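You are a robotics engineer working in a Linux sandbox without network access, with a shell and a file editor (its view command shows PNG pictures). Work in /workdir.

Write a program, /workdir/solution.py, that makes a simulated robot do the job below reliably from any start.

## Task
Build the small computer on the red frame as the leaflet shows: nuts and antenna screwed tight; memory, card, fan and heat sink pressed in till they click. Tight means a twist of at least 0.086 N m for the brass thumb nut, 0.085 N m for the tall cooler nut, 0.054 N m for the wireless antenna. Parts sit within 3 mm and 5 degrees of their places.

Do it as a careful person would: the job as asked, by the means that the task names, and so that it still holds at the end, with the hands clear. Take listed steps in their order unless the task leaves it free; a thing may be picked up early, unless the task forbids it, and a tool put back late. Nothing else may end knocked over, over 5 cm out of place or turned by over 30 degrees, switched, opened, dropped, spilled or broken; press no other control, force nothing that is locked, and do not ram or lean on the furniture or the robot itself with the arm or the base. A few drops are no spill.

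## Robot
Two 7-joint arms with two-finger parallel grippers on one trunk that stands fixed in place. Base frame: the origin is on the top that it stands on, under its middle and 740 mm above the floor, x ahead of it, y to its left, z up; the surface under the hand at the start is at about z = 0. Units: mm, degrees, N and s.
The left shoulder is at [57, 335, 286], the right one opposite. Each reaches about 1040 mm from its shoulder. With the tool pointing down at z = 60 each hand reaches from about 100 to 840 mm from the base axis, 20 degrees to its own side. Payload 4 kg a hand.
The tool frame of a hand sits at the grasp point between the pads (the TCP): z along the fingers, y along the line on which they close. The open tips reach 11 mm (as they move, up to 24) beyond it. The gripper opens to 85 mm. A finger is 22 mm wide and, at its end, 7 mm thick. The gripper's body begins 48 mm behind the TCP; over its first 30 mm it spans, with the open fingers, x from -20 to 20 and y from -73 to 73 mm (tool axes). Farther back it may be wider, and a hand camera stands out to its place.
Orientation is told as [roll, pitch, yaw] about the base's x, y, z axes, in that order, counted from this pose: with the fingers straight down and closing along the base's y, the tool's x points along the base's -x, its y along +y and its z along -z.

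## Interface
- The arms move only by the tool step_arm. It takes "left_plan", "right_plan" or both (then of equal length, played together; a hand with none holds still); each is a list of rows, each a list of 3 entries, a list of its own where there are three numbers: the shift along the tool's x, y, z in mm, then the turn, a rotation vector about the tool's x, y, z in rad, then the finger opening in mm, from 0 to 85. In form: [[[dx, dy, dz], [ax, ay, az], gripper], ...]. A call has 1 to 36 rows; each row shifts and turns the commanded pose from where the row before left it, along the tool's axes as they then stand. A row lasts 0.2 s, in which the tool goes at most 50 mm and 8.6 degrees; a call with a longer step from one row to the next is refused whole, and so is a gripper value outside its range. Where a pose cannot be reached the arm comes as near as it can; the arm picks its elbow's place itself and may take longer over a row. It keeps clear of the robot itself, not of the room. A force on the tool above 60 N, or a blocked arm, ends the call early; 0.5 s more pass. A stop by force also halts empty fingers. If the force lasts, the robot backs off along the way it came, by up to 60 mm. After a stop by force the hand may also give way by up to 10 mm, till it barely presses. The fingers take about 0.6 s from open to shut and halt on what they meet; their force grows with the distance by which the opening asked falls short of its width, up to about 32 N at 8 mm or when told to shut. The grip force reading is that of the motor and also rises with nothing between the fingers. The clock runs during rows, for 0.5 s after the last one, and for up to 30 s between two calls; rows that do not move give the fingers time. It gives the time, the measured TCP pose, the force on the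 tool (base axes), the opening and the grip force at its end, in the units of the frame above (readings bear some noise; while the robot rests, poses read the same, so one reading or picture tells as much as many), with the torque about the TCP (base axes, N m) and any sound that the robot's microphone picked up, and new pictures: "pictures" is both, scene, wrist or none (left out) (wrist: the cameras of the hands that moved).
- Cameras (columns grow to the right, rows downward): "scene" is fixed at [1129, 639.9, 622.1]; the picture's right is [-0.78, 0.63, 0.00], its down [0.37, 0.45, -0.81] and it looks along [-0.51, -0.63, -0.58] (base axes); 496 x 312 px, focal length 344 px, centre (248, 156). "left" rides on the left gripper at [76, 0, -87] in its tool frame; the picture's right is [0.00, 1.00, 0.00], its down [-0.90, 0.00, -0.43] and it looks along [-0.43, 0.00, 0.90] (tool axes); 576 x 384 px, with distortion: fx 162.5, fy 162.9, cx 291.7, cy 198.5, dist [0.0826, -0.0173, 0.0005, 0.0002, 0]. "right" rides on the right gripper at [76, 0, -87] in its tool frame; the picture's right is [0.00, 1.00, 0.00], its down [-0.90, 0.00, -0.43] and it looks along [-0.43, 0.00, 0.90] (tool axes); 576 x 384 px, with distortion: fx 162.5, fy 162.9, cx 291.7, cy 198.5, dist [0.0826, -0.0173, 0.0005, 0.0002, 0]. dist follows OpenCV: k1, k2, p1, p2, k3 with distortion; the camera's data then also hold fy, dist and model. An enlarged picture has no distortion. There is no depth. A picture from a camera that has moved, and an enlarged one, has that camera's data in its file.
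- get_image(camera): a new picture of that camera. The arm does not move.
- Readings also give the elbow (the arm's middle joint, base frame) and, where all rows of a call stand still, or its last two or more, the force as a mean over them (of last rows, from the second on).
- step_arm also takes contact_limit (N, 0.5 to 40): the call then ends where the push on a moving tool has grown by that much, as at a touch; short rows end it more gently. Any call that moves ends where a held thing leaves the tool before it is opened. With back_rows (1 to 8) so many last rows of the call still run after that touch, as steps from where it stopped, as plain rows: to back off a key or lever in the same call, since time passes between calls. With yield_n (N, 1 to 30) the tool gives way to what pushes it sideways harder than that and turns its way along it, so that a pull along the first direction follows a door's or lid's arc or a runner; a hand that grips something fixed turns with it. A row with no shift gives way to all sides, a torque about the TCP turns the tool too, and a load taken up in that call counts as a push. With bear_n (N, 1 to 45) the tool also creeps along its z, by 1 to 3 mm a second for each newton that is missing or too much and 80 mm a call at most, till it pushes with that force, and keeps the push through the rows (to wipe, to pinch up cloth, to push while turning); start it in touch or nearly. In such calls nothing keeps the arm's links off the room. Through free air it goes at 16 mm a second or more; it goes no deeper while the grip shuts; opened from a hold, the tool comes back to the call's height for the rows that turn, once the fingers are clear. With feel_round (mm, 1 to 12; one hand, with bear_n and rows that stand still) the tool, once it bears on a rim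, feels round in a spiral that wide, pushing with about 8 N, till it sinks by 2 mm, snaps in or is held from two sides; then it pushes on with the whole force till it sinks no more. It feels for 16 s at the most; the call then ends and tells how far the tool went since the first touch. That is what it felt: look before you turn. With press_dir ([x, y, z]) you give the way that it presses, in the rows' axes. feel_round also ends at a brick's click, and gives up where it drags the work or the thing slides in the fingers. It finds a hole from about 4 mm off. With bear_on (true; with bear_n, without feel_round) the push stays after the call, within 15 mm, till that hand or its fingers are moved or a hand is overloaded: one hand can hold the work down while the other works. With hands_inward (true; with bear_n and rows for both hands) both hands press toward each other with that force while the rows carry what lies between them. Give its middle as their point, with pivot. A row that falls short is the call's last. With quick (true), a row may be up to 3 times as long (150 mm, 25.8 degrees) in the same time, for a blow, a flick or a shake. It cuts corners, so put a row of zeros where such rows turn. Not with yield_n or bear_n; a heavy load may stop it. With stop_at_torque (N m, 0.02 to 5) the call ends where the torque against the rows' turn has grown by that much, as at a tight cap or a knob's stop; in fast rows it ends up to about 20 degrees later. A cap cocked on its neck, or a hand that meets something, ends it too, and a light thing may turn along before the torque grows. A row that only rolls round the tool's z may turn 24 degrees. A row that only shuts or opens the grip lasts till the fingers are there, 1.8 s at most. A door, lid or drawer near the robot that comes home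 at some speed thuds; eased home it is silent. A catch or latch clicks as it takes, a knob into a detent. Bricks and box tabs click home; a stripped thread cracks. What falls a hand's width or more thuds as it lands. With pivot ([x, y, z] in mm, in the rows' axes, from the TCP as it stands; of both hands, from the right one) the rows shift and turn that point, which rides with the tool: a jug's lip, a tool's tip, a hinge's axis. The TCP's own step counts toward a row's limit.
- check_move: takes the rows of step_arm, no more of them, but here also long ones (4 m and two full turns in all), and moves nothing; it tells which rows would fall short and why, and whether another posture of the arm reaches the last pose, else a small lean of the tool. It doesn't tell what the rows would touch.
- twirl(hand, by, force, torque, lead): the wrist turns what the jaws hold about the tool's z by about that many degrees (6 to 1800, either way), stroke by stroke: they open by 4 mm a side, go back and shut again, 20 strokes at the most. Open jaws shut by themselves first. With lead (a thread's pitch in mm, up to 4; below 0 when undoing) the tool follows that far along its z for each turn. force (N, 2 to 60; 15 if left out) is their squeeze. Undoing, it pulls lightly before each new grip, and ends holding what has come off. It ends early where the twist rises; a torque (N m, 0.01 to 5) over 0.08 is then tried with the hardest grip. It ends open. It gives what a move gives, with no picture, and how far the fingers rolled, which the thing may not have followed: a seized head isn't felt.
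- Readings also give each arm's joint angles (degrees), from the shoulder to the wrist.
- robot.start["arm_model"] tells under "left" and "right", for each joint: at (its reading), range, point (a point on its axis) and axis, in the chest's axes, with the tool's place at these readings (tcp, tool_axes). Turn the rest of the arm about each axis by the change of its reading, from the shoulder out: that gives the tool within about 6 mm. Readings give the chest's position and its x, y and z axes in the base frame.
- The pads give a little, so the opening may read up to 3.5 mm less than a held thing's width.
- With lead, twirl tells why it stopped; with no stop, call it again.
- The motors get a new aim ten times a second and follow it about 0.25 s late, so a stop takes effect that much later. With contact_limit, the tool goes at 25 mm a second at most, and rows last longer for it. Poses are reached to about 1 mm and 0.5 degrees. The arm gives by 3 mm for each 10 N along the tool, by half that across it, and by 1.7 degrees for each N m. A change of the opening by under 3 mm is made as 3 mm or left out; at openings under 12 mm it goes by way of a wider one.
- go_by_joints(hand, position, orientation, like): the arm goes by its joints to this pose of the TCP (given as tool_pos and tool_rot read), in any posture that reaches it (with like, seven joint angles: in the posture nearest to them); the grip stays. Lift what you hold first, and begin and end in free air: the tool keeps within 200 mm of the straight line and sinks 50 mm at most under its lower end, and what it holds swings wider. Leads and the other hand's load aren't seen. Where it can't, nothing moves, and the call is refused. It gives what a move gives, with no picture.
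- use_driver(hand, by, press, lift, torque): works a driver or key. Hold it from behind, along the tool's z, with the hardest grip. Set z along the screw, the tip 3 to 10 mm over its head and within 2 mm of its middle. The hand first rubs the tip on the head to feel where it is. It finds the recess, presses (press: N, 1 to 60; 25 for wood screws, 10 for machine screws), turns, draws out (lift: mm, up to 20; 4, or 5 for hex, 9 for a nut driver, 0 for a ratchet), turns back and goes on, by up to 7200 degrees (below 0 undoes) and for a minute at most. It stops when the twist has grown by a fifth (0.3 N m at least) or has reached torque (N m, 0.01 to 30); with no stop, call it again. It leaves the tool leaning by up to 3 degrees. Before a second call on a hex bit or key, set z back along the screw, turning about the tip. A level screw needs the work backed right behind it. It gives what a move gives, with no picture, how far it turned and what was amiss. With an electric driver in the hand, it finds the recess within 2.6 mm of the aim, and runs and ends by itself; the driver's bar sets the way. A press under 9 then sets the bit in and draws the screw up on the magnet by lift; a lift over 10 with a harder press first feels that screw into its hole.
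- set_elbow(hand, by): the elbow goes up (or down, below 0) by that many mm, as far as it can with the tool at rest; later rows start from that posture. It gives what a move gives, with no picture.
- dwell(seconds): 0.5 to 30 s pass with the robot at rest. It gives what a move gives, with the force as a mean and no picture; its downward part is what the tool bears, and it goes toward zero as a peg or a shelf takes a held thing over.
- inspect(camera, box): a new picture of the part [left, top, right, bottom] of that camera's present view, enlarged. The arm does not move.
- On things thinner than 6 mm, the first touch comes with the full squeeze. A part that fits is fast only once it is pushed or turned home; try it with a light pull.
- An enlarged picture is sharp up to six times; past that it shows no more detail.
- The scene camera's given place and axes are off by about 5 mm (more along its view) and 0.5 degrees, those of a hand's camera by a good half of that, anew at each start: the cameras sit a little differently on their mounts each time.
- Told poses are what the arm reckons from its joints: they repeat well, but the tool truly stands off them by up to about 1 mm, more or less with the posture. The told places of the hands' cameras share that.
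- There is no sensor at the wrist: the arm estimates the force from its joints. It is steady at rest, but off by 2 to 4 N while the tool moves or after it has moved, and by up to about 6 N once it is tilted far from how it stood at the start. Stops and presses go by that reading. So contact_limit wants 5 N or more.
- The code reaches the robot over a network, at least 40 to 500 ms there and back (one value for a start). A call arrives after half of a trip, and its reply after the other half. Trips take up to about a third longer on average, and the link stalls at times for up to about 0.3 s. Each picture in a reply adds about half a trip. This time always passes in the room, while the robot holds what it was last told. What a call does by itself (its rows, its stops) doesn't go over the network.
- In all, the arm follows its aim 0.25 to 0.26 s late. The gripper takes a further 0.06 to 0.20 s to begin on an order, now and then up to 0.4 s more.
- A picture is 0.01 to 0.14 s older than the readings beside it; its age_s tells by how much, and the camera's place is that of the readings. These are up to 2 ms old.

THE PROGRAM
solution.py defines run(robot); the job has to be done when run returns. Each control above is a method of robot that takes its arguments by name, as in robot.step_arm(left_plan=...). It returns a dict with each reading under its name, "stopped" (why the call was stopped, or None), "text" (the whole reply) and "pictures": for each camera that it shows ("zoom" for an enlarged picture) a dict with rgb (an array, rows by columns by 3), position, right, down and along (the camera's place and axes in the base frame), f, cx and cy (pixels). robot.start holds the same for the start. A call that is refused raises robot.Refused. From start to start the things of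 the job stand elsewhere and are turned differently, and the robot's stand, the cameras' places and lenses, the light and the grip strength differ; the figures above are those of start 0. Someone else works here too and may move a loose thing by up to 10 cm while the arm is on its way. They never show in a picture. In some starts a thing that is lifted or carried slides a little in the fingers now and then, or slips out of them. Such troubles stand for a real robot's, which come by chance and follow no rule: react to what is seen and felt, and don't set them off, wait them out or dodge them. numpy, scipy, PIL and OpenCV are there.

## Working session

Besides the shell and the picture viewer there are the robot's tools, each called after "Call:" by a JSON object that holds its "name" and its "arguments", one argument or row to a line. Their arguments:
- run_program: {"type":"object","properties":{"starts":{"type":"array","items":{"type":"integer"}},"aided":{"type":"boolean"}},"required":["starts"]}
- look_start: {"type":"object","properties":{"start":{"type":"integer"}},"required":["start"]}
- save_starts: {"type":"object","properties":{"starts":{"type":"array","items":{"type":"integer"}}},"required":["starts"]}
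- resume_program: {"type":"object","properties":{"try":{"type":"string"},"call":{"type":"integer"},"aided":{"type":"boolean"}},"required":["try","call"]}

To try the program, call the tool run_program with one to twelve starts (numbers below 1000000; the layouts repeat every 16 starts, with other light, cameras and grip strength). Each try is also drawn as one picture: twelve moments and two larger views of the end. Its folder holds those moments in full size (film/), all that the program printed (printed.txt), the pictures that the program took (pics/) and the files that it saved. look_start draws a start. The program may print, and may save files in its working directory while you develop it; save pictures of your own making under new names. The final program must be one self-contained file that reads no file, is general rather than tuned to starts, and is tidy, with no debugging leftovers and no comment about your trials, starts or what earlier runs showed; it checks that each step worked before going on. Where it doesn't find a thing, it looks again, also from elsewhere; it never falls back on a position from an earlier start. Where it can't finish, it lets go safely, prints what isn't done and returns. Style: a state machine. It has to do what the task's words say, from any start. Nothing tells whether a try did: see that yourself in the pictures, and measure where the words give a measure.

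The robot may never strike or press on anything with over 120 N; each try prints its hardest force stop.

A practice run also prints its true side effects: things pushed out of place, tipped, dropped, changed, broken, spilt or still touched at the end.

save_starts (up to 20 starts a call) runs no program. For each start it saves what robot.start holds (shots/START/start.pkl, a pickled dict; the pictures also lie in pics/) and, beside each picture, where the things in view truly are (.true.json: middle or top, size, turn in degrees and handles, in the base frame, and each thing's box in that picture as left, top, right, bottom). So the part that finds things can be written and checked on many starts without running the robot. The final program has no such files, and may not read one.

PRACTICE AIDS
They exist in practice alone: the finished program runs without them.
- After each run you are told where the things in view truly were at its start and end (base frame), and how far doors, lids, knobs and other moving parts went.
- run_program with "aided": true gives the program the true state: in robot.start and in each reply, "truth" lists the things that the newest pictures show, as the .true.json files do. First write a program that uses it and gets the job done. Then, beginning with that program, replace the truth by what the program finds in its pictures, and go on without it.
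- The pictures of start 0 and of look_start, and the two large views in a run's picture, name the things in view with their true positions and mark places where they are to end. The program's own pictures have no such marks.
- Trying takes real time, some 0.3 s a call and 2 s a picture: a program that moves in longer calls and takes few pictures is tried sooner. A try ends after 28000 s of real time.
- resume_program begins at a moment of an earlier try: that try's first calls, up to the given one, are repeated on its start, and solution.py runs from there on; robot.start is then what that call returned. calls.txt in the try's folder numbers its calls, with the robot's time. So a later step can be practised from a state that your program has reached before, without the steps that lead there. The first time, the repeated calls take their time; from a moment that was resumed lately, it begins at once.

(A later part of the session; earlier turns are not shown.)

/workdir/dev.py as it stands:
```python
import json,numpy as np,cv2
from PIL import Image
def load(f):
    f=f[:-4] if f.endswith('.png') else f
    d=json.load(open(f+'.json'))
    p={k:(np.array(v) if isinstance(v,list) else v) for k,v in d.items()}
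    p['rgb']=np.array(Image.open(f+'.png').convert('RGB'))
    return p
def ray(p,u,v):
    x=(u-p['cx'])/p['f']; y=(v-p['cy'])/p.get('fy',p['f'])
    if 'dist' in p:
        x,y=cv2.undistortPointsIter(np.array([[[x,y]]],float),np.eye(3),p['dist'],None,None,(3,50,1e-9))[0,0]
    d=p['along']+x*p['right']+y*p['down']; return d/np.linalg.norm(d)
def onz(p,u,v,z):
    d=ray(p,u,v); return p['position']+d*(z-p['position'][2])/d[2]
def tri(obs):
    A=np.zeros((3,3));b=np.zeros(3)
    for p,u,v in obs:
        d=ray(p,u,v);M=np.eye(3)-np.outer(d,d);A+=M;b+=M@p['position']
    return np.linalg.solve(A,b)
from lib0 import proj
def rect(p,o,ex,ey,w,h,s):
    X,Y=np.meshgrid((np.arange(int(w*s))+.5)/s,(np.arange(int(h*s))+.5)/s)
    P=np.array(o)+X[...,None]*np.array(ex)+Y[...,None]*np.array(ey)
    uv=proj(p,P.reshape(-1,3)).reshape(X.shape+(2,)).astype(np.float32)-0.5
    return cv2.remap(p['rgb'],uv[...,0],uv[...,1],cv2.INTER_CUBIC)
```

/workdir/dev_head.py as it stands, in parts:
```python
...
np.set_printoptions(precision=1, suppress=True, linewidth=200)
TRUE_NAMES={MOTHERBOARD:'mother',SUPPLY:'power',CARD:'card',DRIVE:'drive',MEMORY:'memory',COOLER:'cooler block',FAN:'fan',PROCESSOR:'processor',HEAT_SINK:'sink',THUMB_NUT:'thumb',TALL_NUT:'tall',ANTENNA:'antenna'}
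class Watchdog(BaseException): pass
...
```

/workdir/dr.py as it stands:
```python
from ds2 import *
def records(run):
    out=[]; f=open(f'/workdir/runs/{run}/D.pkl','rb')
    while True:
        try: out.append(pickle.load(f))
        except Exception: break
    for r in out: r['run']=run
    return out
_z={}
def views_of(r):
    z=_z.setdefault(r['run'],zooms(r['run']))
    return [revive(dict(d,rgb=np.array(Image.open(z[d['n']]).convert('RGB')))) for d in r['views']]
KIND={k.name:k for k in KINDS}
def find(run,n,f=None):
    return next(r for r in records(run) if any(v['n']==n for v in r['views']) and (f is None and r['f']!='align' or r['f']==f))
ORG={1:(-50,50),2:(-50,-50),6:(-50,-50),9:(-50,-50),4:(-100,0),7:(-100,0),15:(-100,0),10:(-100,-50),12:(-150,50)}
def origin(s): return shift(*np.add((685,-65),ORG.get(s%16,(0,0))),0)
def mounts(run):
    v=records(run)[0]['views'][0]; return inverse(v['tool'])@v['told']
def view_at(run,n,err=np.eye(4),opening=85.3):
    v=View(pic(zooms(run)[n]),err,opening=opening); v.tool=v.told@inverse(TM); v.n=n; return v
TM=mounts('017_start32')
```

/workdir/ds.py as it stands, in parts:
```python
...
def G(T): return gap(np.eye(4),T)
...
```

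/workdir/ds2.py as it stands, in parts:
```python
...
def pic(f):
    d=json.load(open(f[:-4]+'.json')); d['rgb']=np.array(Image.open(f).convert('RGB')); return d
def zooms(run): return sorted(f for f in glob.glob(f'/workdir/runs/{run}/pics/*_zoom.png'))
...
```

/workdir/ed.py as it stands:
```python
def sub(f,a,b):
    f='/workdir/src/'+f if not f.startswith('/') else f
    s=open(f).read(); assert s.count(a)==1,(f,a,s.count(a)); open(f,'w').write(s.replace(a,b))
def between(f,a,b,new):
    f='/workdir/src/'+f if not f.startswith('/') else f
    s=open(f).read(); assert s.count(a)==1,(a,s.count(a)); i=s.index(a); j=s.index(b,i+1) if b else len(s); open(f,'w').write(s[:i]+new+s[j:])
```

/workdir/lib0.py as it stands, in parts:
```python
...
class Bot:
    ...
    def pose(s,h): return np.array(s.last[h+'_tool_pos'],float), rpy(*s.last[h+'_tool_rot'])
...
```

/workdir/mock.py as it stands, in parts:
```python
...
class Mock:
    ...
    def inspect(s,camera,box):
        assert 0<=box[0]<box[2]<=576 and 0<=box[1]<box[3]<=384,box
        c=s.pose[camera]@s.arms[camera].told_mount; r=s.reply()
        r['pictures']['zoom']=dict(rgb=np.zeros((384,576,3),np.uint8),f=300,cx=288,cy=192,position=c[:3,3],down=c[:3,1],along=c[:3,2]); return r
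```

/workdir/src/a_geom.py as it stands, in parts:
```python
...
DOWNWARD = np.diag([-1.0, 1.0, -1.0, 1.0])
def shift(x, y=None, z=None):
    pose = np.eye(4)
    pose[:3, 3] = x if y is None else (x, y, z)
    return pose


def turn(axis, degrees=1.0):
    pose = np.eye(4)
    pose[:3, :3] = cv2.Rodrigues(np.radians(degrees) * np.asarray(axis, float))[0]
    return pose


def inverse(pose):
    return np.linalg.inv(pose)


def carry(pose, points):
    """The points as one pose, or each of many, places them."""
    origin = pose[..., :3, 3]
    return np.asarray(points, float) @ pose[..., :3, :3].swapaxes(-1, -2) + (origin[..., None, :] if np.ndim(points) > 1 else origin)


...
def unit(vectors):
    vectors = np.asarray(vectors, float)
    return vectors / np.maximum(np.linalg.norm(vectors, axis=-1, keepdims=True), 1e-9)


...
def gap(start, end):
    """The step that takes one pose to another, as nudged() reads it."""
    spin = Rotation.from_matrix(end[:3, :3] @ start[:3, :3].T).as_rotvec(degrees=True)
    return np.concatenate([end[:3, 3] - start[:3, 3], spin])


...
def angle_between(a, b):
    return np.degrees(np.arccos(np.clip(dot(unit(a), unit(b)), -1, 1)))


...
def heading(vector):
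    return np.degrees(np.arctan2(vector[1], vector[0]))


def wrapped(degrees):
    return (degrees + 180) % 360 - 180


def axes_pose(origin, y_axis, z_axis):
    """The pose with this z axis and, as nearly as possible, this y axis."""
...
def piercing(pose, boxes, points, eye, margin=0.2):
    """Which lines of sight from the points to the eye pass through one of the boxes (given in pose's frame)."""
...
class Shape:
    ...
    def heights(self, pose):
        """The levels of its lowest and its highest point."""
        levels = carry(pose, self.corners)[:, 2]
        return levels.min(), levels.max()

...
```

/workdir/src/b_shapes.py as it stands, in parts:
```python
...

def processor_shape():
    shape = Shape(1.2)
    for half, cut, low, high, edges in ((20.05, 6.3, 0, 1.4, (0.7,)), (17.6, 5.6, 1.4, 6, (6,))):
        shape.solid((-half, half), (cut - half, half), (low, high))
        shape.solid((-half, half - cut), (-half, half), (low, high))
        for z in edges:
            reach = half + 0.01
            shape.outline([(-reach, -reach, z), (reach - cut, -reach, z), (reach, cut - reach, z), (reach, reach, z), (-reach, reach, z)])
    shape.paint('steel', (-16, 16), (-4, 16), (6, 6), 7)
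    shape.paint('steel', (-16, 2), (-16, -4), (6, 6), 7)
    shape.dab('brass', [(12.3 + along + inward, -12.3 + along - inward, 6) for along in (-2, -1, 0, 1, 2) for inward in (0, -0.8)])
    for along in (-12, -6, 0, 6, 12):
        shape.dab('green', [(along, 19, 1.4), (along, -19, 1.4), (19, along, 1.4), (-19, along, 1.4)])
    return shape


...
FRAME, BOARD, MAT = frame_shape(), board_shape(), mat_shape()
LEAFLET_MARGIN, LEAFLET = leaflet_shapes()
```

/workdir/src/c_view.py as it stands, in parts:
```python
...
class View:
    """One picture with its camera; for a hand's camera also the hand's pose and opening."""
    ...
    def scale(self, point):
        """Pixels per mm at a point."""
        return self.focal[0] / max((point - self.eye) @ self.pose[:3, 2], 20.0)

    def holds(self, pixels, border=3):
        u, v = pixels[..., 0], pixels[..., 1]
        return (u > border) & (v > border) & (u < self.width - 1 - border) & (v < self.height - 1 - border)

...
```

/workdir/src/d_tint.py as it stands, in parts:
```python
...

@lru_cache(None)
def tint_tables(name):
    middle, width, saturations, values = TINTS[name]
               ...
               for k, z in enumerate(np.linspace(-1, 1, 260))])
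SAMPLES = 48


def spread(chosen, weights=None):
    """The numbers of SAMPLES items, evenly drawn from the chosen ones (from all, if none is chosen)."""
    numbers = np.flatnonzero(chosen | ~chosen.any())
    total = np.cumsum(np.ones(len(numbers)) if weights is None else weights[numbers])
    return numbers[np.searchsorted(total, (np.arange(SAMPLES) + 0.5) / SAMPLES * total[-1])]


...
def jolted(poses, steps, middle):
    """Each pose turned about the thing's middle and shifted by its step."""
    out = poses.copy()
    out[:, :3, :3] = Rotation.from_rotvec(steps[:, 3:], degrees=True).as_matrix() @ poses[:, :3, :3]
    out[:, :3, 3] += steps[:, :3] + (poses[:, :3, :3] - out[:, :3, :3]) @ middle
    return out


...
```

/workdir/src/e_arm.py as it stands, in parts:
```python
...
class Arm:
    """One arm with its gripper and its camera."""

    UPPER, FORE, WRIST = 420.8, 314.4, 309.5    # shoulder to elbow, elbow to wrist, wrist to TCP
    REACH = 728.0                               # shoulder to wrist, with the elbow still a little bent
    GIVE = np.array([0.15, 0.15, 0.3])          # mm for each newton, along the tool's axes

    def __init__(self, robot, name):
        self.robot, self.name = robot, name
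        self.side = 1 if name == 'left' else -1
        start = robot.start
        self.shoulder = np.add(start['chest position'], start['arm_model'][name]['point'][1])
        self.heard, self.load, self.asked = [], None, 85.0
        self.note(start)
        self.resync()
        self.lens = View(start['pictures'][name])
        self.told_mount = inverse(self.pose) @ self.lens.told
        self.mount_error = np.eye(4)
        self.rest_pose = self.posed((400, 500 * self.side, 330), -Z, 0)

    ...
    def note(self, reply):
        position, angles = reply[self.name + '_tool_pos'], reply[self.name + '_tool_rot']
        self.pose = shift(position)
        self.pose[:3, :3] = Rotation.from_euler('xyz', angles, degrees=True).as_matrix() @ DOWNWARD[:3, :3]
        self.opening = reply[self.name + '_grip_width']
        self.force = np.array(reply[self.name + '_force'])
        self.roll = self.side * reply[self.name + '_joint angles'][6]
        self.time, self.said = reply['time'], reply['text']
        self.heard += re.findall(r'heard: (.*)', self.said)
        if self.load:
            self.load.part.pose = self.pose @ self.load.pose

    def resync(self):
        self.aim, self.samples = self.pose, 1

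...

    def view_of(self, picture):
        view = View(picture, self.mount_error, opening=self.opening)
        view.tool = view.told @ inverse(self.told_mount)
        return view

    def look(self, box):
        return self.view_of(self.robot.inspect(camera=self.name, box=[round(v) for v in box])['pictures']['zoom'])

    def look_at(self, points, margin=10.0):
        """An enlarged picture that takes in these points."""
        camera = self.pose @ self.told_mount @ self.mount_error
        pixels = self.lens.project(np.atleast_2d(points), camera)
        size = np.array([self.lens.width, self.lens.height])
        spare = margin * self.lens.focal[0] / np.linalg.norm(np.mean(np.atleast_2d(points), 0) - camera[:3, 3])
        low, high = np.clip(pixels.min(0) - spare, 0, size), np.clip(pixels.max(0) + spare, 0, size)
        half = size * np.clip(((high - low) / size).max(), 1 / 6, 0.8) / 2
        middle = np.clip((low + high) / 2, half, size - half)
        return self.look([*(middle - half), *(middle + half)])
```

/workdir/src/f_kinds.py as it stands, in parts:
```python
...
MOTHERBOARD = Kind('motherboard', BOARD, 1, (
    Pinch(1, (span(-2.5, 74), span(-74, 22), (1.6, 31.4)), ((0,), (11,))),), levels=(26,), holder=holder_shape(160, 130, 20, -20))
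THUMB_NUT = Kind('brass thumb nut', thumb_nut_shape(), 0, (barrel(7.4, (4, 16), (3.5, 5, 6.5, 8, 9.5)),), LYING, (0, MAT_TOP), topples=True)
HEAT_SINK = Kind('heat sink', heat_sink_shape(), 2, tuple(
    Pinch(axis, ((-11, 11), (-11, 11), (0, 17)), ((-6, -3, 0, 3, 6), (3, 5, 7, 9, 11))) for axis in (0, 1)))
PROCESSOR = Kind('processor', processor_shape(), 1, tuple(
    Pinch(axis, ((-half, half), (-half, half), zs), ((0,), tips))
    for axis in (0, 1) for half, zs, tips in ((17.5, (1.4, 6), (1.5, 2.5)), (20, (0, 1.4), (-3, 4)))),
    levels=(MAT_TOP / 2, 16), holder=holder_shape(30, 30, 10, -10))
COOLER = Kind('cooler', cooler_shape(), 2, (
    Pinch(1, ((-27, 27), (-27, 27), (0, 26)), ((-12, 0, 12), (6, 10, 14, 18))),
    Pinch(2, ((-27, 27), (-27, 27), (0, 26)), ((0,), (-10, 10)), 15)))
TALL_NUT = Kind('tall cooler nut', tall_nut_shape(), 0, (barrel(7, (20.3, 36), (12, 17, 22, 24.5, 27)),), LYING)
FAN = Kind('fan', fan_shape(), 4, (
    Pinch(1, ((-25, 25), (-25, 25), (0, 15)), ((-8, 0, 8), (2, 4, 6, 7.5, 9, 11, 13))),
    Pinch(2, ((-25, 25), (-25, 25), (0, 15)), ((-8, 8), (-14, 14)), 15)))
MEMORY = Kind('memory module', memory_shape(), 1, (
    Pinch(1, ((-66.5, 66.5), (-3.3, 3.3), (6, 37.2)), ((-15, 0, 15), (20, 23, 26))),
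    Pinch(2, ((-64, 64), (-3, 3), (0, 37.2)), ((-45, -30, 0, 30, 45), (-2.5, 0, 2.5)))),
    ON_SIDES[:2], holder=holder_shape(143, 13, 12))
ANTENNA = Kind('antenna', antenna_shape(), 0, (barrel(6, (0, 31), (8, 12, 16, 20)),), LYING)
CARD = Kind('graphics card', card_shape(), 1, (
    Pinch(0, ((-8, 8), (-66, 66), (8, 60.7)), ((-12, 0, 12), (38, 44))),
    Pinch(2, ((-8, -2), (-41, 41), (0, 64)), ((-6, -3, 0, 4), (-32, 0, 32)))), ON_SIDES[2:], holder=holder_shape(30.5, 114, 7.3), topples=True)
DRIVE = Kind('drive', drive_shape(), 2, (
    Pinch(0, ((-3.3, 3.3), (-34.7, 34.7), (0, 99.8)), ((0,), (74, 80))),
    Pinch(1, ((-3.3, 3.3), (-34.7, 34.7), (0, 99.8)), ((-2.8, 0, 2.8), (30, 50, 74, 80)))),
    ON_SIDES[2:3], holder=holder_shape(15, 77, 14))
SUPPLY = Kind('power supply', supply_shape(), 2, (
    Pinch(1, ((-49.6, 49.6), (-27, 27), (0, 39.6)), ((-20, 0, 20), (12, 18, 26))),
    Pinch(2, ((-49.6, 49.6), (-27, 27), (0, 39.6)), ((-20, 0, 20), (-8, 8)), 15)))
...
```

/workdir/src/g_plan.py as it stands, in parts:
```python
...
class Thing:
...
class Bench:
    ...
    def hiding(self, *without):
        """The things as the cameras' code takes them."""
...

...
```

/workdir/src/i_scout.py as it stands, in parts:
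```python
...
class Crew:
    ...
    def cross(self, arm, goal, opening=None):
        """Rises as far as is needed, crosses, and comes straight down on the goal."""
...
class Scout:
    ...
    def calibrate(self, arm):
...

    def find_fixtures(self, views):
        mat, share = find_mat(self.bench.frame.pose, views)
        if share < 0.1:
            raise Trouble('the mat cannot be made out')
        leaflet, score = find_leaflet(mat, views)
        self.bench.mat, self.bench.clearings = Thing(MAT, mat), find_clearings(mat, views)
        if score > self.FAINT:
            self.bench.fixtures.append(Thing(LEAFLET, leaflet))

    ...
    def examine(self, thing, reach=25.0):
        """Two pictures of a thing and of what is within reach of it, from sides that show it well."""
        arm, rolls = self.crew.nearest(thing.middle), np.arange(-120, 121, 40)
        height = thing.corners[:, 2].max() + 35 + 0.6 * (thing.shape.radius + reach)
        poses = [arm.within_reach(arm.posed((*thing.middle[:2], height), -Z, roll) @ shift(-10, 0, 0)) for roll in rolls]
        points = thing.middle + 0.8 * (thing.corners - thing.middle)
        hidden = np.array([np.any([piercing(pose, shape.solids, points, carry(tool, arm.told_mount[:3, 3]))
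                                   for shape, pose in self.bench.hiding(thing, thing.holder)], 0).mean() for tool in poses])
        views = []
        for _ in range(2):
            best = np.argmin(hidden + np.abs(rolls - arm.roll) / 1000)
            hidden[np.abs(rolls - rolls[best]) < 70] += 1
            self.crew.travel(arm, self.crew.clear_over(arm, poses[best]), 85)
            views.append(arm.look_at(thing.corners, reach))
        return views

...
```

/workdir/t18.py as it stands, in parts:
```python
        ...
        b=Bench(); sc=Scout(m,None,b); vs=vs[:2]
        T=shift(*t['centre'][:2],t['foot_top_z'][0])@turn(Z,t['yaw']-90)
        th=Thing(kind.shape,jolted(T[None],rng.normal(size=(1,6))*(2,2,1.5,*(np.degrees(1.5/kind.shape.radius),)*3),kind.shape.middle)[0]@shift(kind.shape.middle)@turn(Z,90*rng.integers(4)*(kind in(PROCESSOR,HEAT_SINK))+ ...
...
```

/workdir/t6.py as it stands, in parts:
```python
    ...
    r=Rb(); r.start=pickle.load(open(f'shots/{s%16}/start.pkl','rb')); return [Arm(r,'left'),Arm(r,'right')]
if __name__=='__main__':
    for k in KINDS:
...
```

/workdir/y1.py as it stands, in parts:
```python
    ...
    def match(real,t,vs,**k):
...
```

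View /workdir/v/a.png

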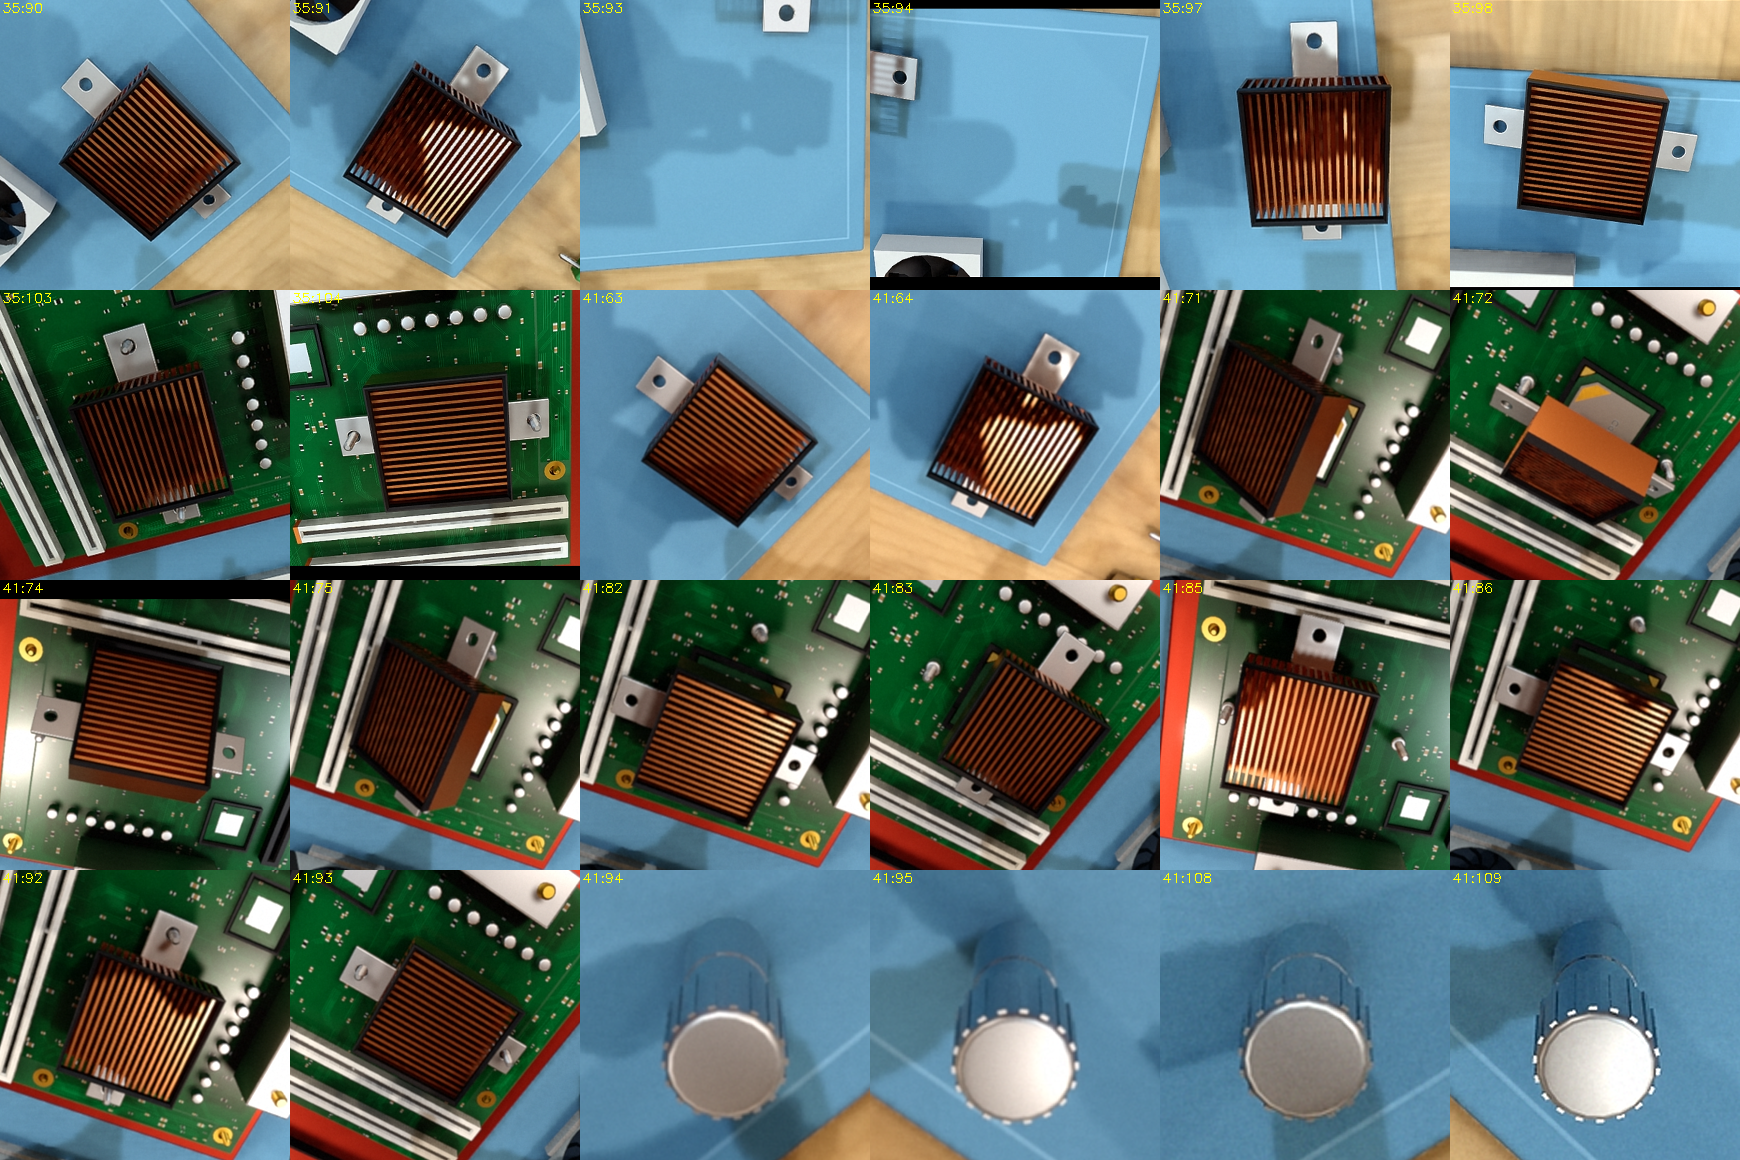

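```bash
cd /workdir && export OMP_NUM_THREADS=1 && python3 - <<'E'
from dr import *
def pose_of(p,a):
    T=shift(p); T[:3,:3]=Rotation.from_euler('xyz',a,degrees=True).as_matrix()@DOWNWARD[:3,:3]; return T
for s in range(0,16,2):
    st=pickle.load(open(f'shots/{s}/start.pkl','rb')); out=''
    for h in('left','right'):
        T=pose_of(st[h+'_tool_pos'],st[h+'_tool_rot']); M=inverse(T)@View(st['pictures'][h]).told; out+='  %s %s f%.1f'%(M[:3,3],G(M@inverse(TM))[3:],st['pictures'][h]['f'])
    print(s,out)
print(TM, st['pictures']['left'].keys())
E
sed -n 20,26p runs/017_start37/calls.txt | cut -c1-200; cat runs/017_start37/pics/0[0-4]*zoom.json | head -c 700; grep -n "inspect" dev.py x*.py | head
```

```text
0   [ 76.35   0.   -87.43] [-0.    0.15  0.07] f162.5  [ 76.55   0.58 -85.87] [ 0.04  0.14 -0.02] f162.5
2   [ 76.45   0.   -86.93] [-0.03 -0.09  0.02] f162.5  [ 76.5    0.87 -86.07] [-0.03 -0.15  0.02] f162.5
4   [ 76.3    0.22 -87.6 ] [-0.    0.    0.07] f162.5  [ 77.15  -0.73 -85.97] [-0.06 -0.03  0.05] f162.5
6   [ 76.5   0.  -87.2] [-0.04  0.01  0.01] f162.5  [ 76.6    0.55 -86.1 ] [ 0.03  0.04 -0.  ] f162.5
8   [ 75.75  -0.02 -87.33] [-0.    0.   -0.01] f162.5  [ 76.8  -0.6 -86.1] [-0.02 -0.03 -0.04] f162.5
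10   [ 76.4    0.17 -87.  ] [ 0.09  0.13 -0.02] f162.5  [ 76.05  -0.35 -85.83] [0.06 0.16 0.  ] f162.5
12   [ 76.65  -0.02 -87.13] [0.07 0.02 0.01] f162.5  [ 76.5   0.6 -86.2] [ 0.05  0.01 -0.04] f162.5
14   [ 76.25   0.15 -87.33] [-0.01  0.26  0.09] f162.5  [ 75.85  -0.57 -85.97] [-0.01  0.18  0.15] f162.5
[[  0.    -0.9   -0.43  76.9 ]
 [  1.     0.     0.    -0.55]
 [ -0.    -0.43   0.9  -86.  ]
 [  0.     0.     0.     1.  ]] dict_keys(['position', 'right', 'down', 'along', 'f', 'cx', 'cy', 'fy', 'dist', 'model', 'age_s', 'rgb'])
20 44.2 s step_arm
21 44.2 s inspect
22 44.4 s inspect
23 44.4 s inspect
24 46.0 s step_arm
25 46.0 s inspect
26 46.1 s inspect
{"position": [598.9, -25.1, 296.6], "right": [-0.8914, 0.4532, -0.004], "down": [0.4066, 0.8036, 0.4346], "along": [0.2002, 0.3858, -0.9006], "f": 272.3, "cx": 390.1, "cy": 308.2, "age_s": 0.05}{"position": [651.7, -0.7, 258.1], "right": [-0.4961, -0.8682, 0.003], "down": [-0.7825, 0.4486, 0.4318], "along": [-0.3762, 0.2118, -0.902], "f": 289.4, "cx": 300.6, "cy": 327.9, "age_s": 0.028}{"position": [655.7, 70.7, 227.5], "right": [0.7589, -0.6512, -0.0009], "down": [-0.5873, -0.6852, 0.4307], "along": [-0.2811, -0.3264, -0.9025], "f": 236.8, "cx": 209.7, "cy": 270.1, "age_s": 0.05}{"position": [474.6, -8.6, 238.7], "right": [-0.0957, 0.9954, -0.0036], "down": [0.8974, 0.0878, 0.4324], "along"x4.py:101:                r=robot.inspect(camera='scene',box=[int(v) for v in(px[0]-half,max(px[1]-half*.63,0),px[0]+half,max(px[1]-half*.63,0)+half*1.26)]); out.append((r['pictures']['zoom'],L.pose,L.opening))
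x4.py:108:            out.append((robot.inspect(camera='left',box=[130,20,450,300])['pictures']['zoom'],R.pose,R.opening))
```

```bash
cd /workdir && export OMP_NUM_THREADS=1 && cp -r src src_017 && cat t25.py | head -30; python3 - <<'E'
from dr import *
def pose_of(p,a):
    T=shift(p); T[:3,:3]=Rotation.from_euler('xyz',a,degrees=True).as_matrix()@DOWNWARD[:3,:3]; return T
Ms={'left':[],'right':[]}
for s in range(16):
    st=pickle.load(open(f'shots/{s}/start.pkl','rb'))
    for h in Ms: Ms[h].append(inverse(pose_of(st[h+'_tool_pos'],st[h+'_tool_rot']))@View(st['pictures'][h]).told)
np.set_printoptions(precision=4)
for h in Ms: print(np.mean(Ms[h],0)[:3], np.std(Ms[h],0)[:3,3], np.degrees(np.arcsin(np.mean(Ms[h],0)[0,2])))
import re
for run in('017_start37','017_start41'):
  last={}; n=0; z=zooms(run); prev=None; M=axes_pose((76.3,0,-87.2),(-.9,0,-.43),np.mean(Ms['left'],0)[:3,2]); d={'l':[],'r':[]}
  for l in open(f'runs/{run}/log.txt'):
    m=re.match(r'#(\d+) t\d+ \S+ ([lr]) .*?\[([^\]]*)\] \[([^\]]*)\] F',l)
    if m: last[m.group(2)]=pose_of(eval(m.group(3)),eval(m.group(4))); prev=m.group(1)
    m=re.match(r'#(\d+) t\d+ inspect (l|r)',l)
    if m and n<len(z):
        j=json.load(open(z[n][:-4]+'.json')); n+=1; T=last[m.group(2)]; C=axes_pose(j['position'],j['down'],j['along'])
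        if prev: t=C@inverse(M); d[m.group(2)].append(np.r_[gap(T,t),G(inverse(T)@t)])
        prev=None
  for h in d: print(run,h,len(d[h]),'\n mean',np.mean(d[h],0).round(2),'\n std ',np.std(d[h],0).round(2))
E
```

```text
from dr import *
import re
print([G(inverse(TM)@mounts(f'017_start{s}')).round(2) for s in (34,35,37)])
ims=[]
for s in (32,34,35,37,41,44,45):
  for k in (0,1):
    run=f'017_start{s}'; vs=[view_at(run,20*k+i) for i in range(5)]
    e,F,sup=calibrate(origin(s),vs[:4],vs[4]); print(re.sub(' +',' ',f'{s} {k} err {G(e)} frame {G(inverse(origin(s))@F)} {sup:.2f}'))
    v=view_at(run,20*k+4,e); im=overlay(v,[(pads_shape(85.3),v.tool)],1.5,False)[150:490]; ims.append(np.hstack([im[:,:230],im[:,-230:]]))
sheet(ims,4)
[[ -0.0005  -0.9026  -0.4305  76.3335]
 [  1.      -0.0005  -0.       0.0625]
 [ -0.0002  -0.4305   0.9026 -87.2458]] [0.2043 0.1564 0.1988] -25.498327629766514
[[ -0.0005  -0.9025  -0.4306  76.435 ]
 [  1.      -0.0006   0.0002   0.0509]
 [ -0.0004  -0.4306   0.9025 -86.0771]] [0.5064 0.5475 0.1451] -25.505740486799123
017_start37 l 49 
 mean [ 0.23  0.01  0.08  0.04 -0.07 -0.05  0.19 -0.05 -0.06  0.02  0.04  0.06] 
 std  [0.2  0.15 0.19 0.03 0.03 0.03 0.19 0.21 0.19 0.05 0.06 0.03]
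017_start37 r 29 
 mean [-0.66  0.02 -1.16  0.05 -0.06 -0.06 -0.23 -0.31  1.15 -0.01  0.05  0.06] 
 std  [0.22 0.18 0.2  0.04 0.03 0.03 0.43 0.44 0.2  0.06 0.04 0.03]
017_start41 l 33 
 mean [-0.09  0.11 -0.85  0.06  0.06 -0.08 -0.36 -0.06  0.86 -0.01 -0.03  0.08] 
 std  [0.35 0.32 0.2  0.03 0.03 0.04 0.24 0.2  0.19 0.07 0.04 0.04]
017_start41 r 70 
 mean [-0.38  0.63 -0.92  0.06  0.06 -0.08 -0.   -0.52  0.92  0.04 -0.01  0.08] 
 std  [0.17 0.18 0.22 0.03 0.03 0.03 0.49 0.33 0.22 0.05 0.07 0.03]
```

```bash
cd /workdir && export OMP_NUM_THREADS=1 && python3 - <<'E'
from ed import *
sub('e_arm.py',"""    GIVE = np.array([0.15, 0.15, 0.3])          # mm for each newton, along the tool's axes
""","""    GIVE = np.array([0.15, 0.15, 0.3])          # mm for each newton, along the tool's axes
    MOUNT = shift(76.35, 0, -87.25) @ turn(Y, -25.5) @ turn(Z, 90)      # the camera, as told, in the tool's frame
""")
sub('e_arm.py',"""        self.heard, self.load, self.asked = [], None, 85.0
        self.note(start)
        self.resync()
        self.lens = View(start['pictures'][name])
        self.told_mount = inverse(self.pose) @ self.lens.told
        self.mount_error = np.eye(4)
""","""        self.heard, self.load, self.asked = [], None, 85.0
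        self.lens, self.mount_error, self.bias = View(start['pictures'][name]), np.eye(4), np.zeros(3)
        self.note(start)
        self.resync()
""")
sub('e_arm.py',"self.pose = shift(position)\n","self.pose = shift(position + self.bias)\n")
between('e_arm.py',"    def view_of(self, picture):","    def look_at(","""    def look(self, box):
        picture = self.robot.inspect(camera=self.name, box=[round(v) for v in box])['pictures']['zoom']
        view = View(picture, self.mount_error, opening=self.opening)
        view.tool = view.told @ inverse(self.MOUNT)
        # The tool's readings stand a little off its camera's; they are brought into line with the pictures.
        miss = gap(self.pose, view.tool)[:3]
        self.bias, self.pose = self.bias + miss / 2, view.tool
        self.aim = shift(miss / 2) @ self.aim
        return view

""")
sub('e_arm.py',"self.pose @ self.told_mount @ self.mount_error","self.pose @ self.MOUNT @ self.mount_error")
sub('i_scout.py',"arm.told_mount[:3, 3]","arm.MOUNT[:3, 3]")
E
cat > dq.py <<'E'
from dr import *
RUNS=[f'017_start{s}' for s in (32,34,35,37,41,44,45)]
def raw_view(run,n,err=np.eye(4),opening=85.3):
    v=View(pic(zooms(run)[n]),err,opening=opening); v.tool=v.told@inverse(Arm.MOUNT); v.n=n; return v
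def cal(run,fresh=False):
    f=f'/workdir/v/cal_{run}.pkl'
    if fresh or not os.path.exists(f):
        s=int(run.split('start')[1]); out=[]
        for k in (0,1):
            vs=[raw_view(run,20*k+i) for i in range(5)]; out.append(calibrate(origin(s),vs[:4],vs[4]))
        pickle.dump(out,open(f,'wb'))
    return pickle.load(open(f,'rb'))
_arm={}
def new_views(r):
    run=r['run']
    if not run.startswith('017'): return views_of(r)
    if run not in _arm:
        _arm[run]=[m[1] for m in re.findall(r'#(\d+) t\d+ inspect (l|r)',open(f'/workdir/runs/{run}/log.txt').read())]
    return [raw_view(run,d['n'],cal(run)['lr'.index(_arm[run][d['n']])][0],d['opening']) for d in r['views']]
def bench_of(r):
    s=r['bench']; b=Bench(); b.frame=Thing(FRAME,s['frame']); b.mat=Thing(MAT,s['mat'])
    b.fixtures=[Thing(LEAFLET if n=='leaflet' else KIND[n[7:]].holder,p) for n,p,_ in s['fixtures']]
    b.loose=[Thing(KIND[n].shape,p,KIND[n],None if h is None else b.fixtures[h]) for n,p,h in s['loose']]
    b.mounted=[Thing(KIND[n].shape,p,KIND[n]) for n,p,h in s['mounted']]
    t=next((t for t in b.loose if 'pose' in r and t.kind.name==r['kind'] and np.allclose(t.pose,r['pose'])),None)
    if t is None and 'kind' in r: t=Thing(KIND[r['kind']].shape,r['pose'],KIND[r['kind']])
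    return b,t
TRUE_NAMES={MOTHERBOARD:'mother',SUPPLY:'power',CARD:'card',DRIVE:'drive',MEMORY:'memory',COOLER:'cooler block',FAN:'fan',PROCESSOR:'processor',HEAT_SINK:'sink',THUMB_NUT:'thumb',TALL_NUT:'tall',ANTENNA:'antenna'}
def truth_of(r,kind,pose):
    m=carry(pose,kind.shape.middle); ts=[t for t in r['truth'] if TRUE_NAMES[kind] in t['name']]
    return min(ts,key=lambda t:np.linalg.norm(m-t['centre'])) if ts else None
def err_of(r,kind,pose):
    t=truth_of(r,kind,pose)
    if t is None: return None
    n=kind.turns; yaw=wrapped((heading(pose[:3,0])-t['yaw']+90)*n)/n if n else 0
    return np.r_[(carry(pose,kind.shape.middle)-t['centre'])[:2],kind.shape.heights(pose)[0]-t['foot_top_z'][0],yaw,angle_between(pose[:3,2],Z),t['tilt']]
if __name__=='__main__':
    print(Arm.MOUNT)
    for run in RUNS:
        for e,F,sup in cal(run,True): print(re.sub(' +',' ',f'{run} err {G(e)} frame {G(inverse(origin(int(run[9:])))@F)} {sup:.2f}'))
E
sed -i 's/def view_of/def view_of/' mock.py; python3 dq.py
```

```text
[[  0.    -0.9   -0.43  76.35]
 [  1.     0.     0.     0.  ]
 [  0.    -0.43   0.9  -87.25]
 [  0.     0.     0.     1.  ]]
017_start32 err [-0. -3.21 -3.03 -0.11 -0.01 -0.03] frame [ 0.38 1.08 0.11 -0.18 -0.03 0.23] 0.77
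017_start32 err [ 2.54 -1.6 -5.6 0.06 -0.19 0.33] frame [-0.95 0.62 -0.67 -0.02 0. -0.06] 0.82
017_start34 err [-0.81 1.67 -0.22 -0.07 0.39 -0.58] frame [ 0.18 1.69 -0.08 -0.14 -0.17 0.48] 0.81
017_start34 err [-0.9 -2.66 2.97 -0.02 -0.07 -0.13] frame [ 0.12 -0.15 -1.68 -0.05 0.02 -0.09] 0.83
017_start35 err [-2.26 2.06 -0.14 -0.21 0.12 -0.15] frame [-0.45 -0.09 -0.28 -0.26 -0.06 0.17] 0.79
017_start35 err [ 5.2 -0.46 0.86 0.1 -0.14 0.3 ] frame [-0.23 -0.39 -0.31 -0.06 -0.03 -0.18] 0.83
017_start37 err [-0.65 1.39 2.85 -0.22 0.18 -0.21] frame [ 0.72 0.44 0.98 -0.13 -0.1 0.21] 0.80
017_start37 err [ 1.08 2.25 0.06 -0.04 0.31 -0.35] frame [-0.58 0.14 -0.75 0.03 -0.1 -0.1 ] 0.78
017_start41 err [ 0.22 -2.8 -7.97 0.24 0.3 -0.27] frame [-0.07 0.86 -0.72 -0.17 -0.02 0.4 ] 0.82
017_start41 err [-0.13 -2.21 -3.02 -0.05 0.24 -0.31] frame [-0.07 0.86 -0.43 0.03 -0.1 -0.02] 0.81
017_start44 err [ 0.23 -1.47 -5.95 -0.21 -0.29 0.16] frame [-0.26 0.09 0.42 -0.01 -0.07 -0.11] 0.84
017_start44 err [ 1.68 -0.39 -2.96 -0.18 -0.49 0.24] frame [-0.3 -1.71 -0.24 -0.1 -0.05 -0.17] 0.84
017_start45 err [-2.14 1.66 1. -0.18 0.14 0.02] frame [ 0.08 0.13 0.4 -0.18 -0.07 0.04] 0.74
017_start45 err [-1.17 -1.68 3.12 -0.2 0.07 -0.12] frame [-1.17 -1.4 -1.03 -0.01 0.08 0.27] 0.81
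```

```bash
cd /workdir && export OMP_NUM_THREADS=1 && cat > src/d_trace.py <<'E'


# --------------------------------------------------------------------------
# Telling from close by exactly how a shape lies.
# --------------------------------------------------------------------------

BEARINGS = 12


def edge_fields(view, scale):
    """For each of a few bearings of an edge's normal, and each pixel: how far the nearest such edge is along that normal
    and altogether, and how much that speaks for an edge at the pixel, which is little where such edges are everywhere."""
    clear, doubled = cv2.cartToPolar(*np.float32(np.moveaxis(view.edges, 2, 0)))
    rows, columns = np.indices(clear.shape, np.float32)
    fields = np.zeros((BEARINGS, *clear.shape, 3), np.int8)
    for bearing, fields_here in zip(np.arange(BEARINGS) * np.pi / BEARINGS, fields):
        edges = (clear > P['clear']) & (np.cos(doubled - np.float32(2 * bearing)) > 0.9)
        edges[0, 0] = True
        distance, labels = cv2.distanceTransformWithLabels(np.uint8(~edges), cv2.DIST_L2, 3, labelType=cv2.DIST_LABEL_PIXEL)
        along = columns * np.float32(np.cos(bearing)) + rows * np.float32(np.sin(bearing))
        near = np.exp(-0.5 * (distance / np.float32(max(P['tol'] * scale, 1.2))) ** 2)
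        chance = cv2.blur(near, (int(P['win'] * scale),) * 2) + P['floor']
        for k, values in enumerate((along[edges][labels - 1] - along, distance, 30 * np.log(P['miss'] + (1 - P['miss']) * near / chance))):
            fields_here[..., k] = np.clip(values, -127, 127).round()
    return fields


P = dict(clear=250, tol=0.4, win=9, floor=0.04, miss=0.35)


@lru_cache(3000)
def wires(shape, sight):
    """Evenly spread points on the edges that show along a line of sight, their directions, and the length that each stands for."""
    eye = shape.middle + (120 + shape.radius / 2) * unit(sight)
    points, tangents = shape.edges(eye)
    lengths = np.linalg.norm(np.cross(tangents, unit(points - eye)), axis=1) * shape.spacing
    shown = ~piercing(np.eye(4), shape.solids, points, eye)
    chosen = spread(shown, lengths + 1e-3, 144)
    return np.float32([points[chosen], tangents[chosen]]), lengths[shown].sum() / len(chosen)


class Tracer(Likeness):
    """Draws many poses of a shape at once onto the edges in enlarged pictures, and tells how much speaks for each."""

    def __init__(self, shape, views, near, *others, **options):
        super().__init__(shape, views, *others, **options)
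        self.fields = [edge_fields(view, view.scale(near)) for view in views]

    def wires(self, poses, view):
        sights = np.einsum('nji,nj->ni', poses[:, :3, :3], view.eye - carry(poses, self.shape.middle))
        sights, rows = np.unique((9 * unit(sights)).round(), axis=0, return_inverse=True)
        return [np.array(column)[rows.ravel()] for column in zip(*(wires(self.shape, tuple(sight)) for sight in sights))]

    def traced(self, poses, number, wired):
        """For each edge point: its place from the thing's middle, the way in which a shift moves it across its edge, how far
        it has to go that way, how far its nearest edge is, how much that speaks for it, and whether it can be seen."""
        view, seen_as = self.views[number], np.float32(inverse(self.views[number].pose) @ poses)
        points, tangents = np.moveaxis(wired @ seen_as[:, None, :3, :3].swapaxes(-1, -2), 1, 0)
        x, y, z = np.moveaxis(points + seen_as[:, None, :3, 3], -1, 0)
        x, y, pitch = x / z, y / z, z / np.float32(view.focal[0])
        bearing = np.arctan2(tangents[..., 0] - x * tangents[..., 2], y * tangents[..., 2] - tangents[..., 1])
        sector = (bearing * (BEARINGS / np.pi)).round().astype(int)
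        pixels = np.stack([x, y], -1) * np.float32(view.focal) + np.float32(view.centre)
        column, row = np.moveaxis(pixels.round().clip(0, (view.width - 1, view.height - 1)).astype(int), -1, 0)
        across, distance, merit = np.moveaxis(self.fields[number][sector % BEARINGS, row, column], -1, 0)
        cos, sin = np.cos(bearing), np.sin(bearing)
        across = np.where(sector // BEARINGS % 2, -across, across) + (column - pixels[..., 0]) * cos + (row - pixels[..., 1]) * sin
        middles = carry(seen_as, self.shape.middle)
        shown = view.holds(pixels) & (self.depths[number][row, column] > np.linalg.norm(middles, axis=1)[:, None] + self.behind)
        back = np.float32(view.pose[:3, :3].T)
        levers = (points + np.float32(seen_as[:, :3, 3] - middles)[:, None]) @ back
        return levers, np.stack([cos, sin, -cos * x - sin * y], -1) @ back, across * pitch, distance * pitch, merit / 30, shown

    def pulled(self, poses, sigma, reaches, axes=np.eye(4)):
        """The poses, each drawn onto the edges within these reaches, in steps of about sigma along the axes."""
        turned = np.kron(np.eye(2), axes[:3, :3])
        stiffness = turned @ np.diag(np.maximum(sigma, 1e-3) ** -2.0) @ turned.T
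        for round_, reach in enumerate(reaches):
            if round_ % 3 == 0:
                wired = [self.wires(poses, view)[0] for view in self.views]
            normal, pull = np.tile(stiffness, (len(poses), 1, 1)), 0
            for number in range(len(self.views)):
                levers, ways, misses, distances, _, shown = self.traced(poses, number, wired[number])
                slopes = np.concatenate([ways, np.radians(np.cross(levers, ways))], -1)
                trusted = (slopes * np.float32(shown / (1 + (distances / reach) ** 2) ** 2 / reach)[..., None]).swapaxes(1, 2)
                normal, pull = normal + trusted @ slopes, pull + trusted @ np.float32(misses[..., None])
            poses = jolted(poses, np.linalg.solve(normal, pull)[..., 0], self.shape.middle)
        return poses

    def evidence(self, poses):
        """For each pose, how much its edges speak for it, for each millimetre of the thing's size and each view."""
        total = 0
        for number, view in enumerate(self.views):
            wired, length = self.wires(poses, view)
            *_, merits, shown = self.traced(poses, number, wired)
            total = total + (merits * shown).sum(1) * length
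        return total / (10 * self.shape.radius * len(self.views))
E
python3 - <<'E'
from ed import *
between('d_tint.py',"def spread(","@lru_cache(None)\ndef aspect",'''def spread(chosen, weights=None, count=48):
    """The numbers of so many items, evenly drawn from the chosen ones (from all, if none is chosen)."""
    numbers = np.flatnonzero(chosen | ~chosen.any())
    total = np.cumsum(np.ones(len(numbers)) if weights is None else weights[numbers])
    return numbers[np.searchsorted(total, (np.arange(count) + 0.5) / count * total[-1])]


''')
sub('d_tint.py',"SAMPLES = 48\n","")
E
cat > t28.py <<'E'
from dq import *
# sanity test of the tracer
for s,n in((35,60),(35,74),(41,71),(45,53),(35,90)):
    r=find(f'017_start{s}',n,'match'); vs=new_views(r); b,t=bench_of(r); sh=t.shape; foot=sh.heights(t.pose)[0]
    t0=time.process_time(); T=Tracer(sh,vs,t.middle,b.hiding(t,t.holder),30,foot+4,'ground' if foot<10 else 'any'); t1=time.process_time()
    rng=np.random.default_rng(0); N=400
    ps=jolted(np.tile(r['out'],(N,1,1)),rng.normal(size=(N,6))*(3,3,2,18,18,8),sh.middle)
    ps=T.pulled(ps,np.array([2,2,2,8,8,8.]),(4,3,2.5,2,1.5,1,.8,.6,.5)); t2=time.process_time(); e=T.evidence(ps); L=T(ps,.7); t3=time.process_time()
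    print(s,n,t.kind.name,'times %.2f %.2f %.2f'%(t1-t0,t2-t1,t3-t2),'old',err_of(r,t.kind,r['out']),'%.2f'%T.evidence(r['out'][None])[0])
    for k in np.argsort(-e)[[0,1,3,10,30]]: print('   %.2f %.2f'%(e[k],L[k]),err_of(r,t.kind,ps[k]))
E
python3 t28.py
```

```text
35 60 heat sink times 0.28 0.43 0.13 old [-0.08 -4.54  0.25 -0.25  0.01  0.  ] -0.15
   0.87 0.67 [ 0.09 -0.85 -0.57  0.02  0.95  0.  ]
   0.87 0.67 [ 0.26 -0.83 -0.77  0.31  1.9   0.  ]
   0.61 0.67 [-1.08 -0.78 -1.19 -3.03  5.71  0.  ]
   0.39 0.67 [-0.74 -4.59 -1.14 -0.83  5.69  0.  ]
   0.11 0.66 [ 0.71  0.38 -3.43  0.39 18.09  0.  ]
35 74 processor times 0.25 0.54 0.17 old [-0.96 -0.08  4.1   0.3  12.87 29.  ] -0.07
   0.48 0.85 [ 0.47 -0.35 -0.45 -0.94 29.06 29.  ]
   0.48 0.85 [ 0.48 -0.35 -0.46 -0.92 29.05 29.  ]
   0.47 0.85 [ 0.47 -0.35 -0.47 -0.93 29.05 29.  ]
   0.47 0.84 [ 0.54 -0.36 -0.42 -0.94 28.86 29.  ]
   0.46 0.84 [ 0.11 -0.21 -1.11 -0.57 29.18 29.  ]
41 71 cooler times 0.30 0.40 0.14 old [ -2.49 -14.35  13.49  -4.18   0.    43.  ] -0.54
   -0.07 0.40 [  0.61 -12.07  -4.35   0.07  67.12  43.  ]
   -0.20 0.56 [  1.82 -10.21   3.54   1.16  24.32  43.  ]
   -0.25 0.52 [ -2.76 -12.46  -1.84   1.17  30.63  43.  ]
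   -0.31 0.55 [-1.9  -5.39  1.72  3.47 17.76 43.  ]
   -0.36 0.59 [ -4.36 -10.48  -0.48  -1.71  20.51  43.  ]
45 53 brass thumb nut times 0.20 0.47 0.16 old [-2.44 -0.53  1.3   0.   44.39 90.  ] -0.18
   0.16 0.51 [-4.35 -0.21  2.19  0.   90.13 90.  ]
   0.15 0.51 [-4.36  0.31  1.63  0.   89.29 90.  ]
   0.08 0.52 [-3.83 -0.12  2.6   0.   86.38 90.  ]
   0.03 0.48 [-0.29 -0.1   8.29  0.   87.89 90.  ]
   -0.02 0.53 [-3.15  0.89 -2.99  0.    9.12 90.  ]
35 90 cooler times 0.21 0.30 0.06 old [-0.03 -0.22 -2.8   0.92  4.98  0.  ] 0.19
   0.48 0.74 [ 0.13 -0.22 -1.56  0.09  0.9   0.  ]
   0.48 0.74 [ 0.13 -0.18 -1.45 -0.01  0.78  0.  ]
   0.48 0.74 [ 0.12 -0.26 -1.82 -0.2   0.92  0.  ]
   0.28 0.77 [ 0.19  0.75 -5.72 -0.23  7.63  0.  ]
   0.12 0.65 [ 0.26  0.85 -4.66 -0.45  0.93  0.  ]
```

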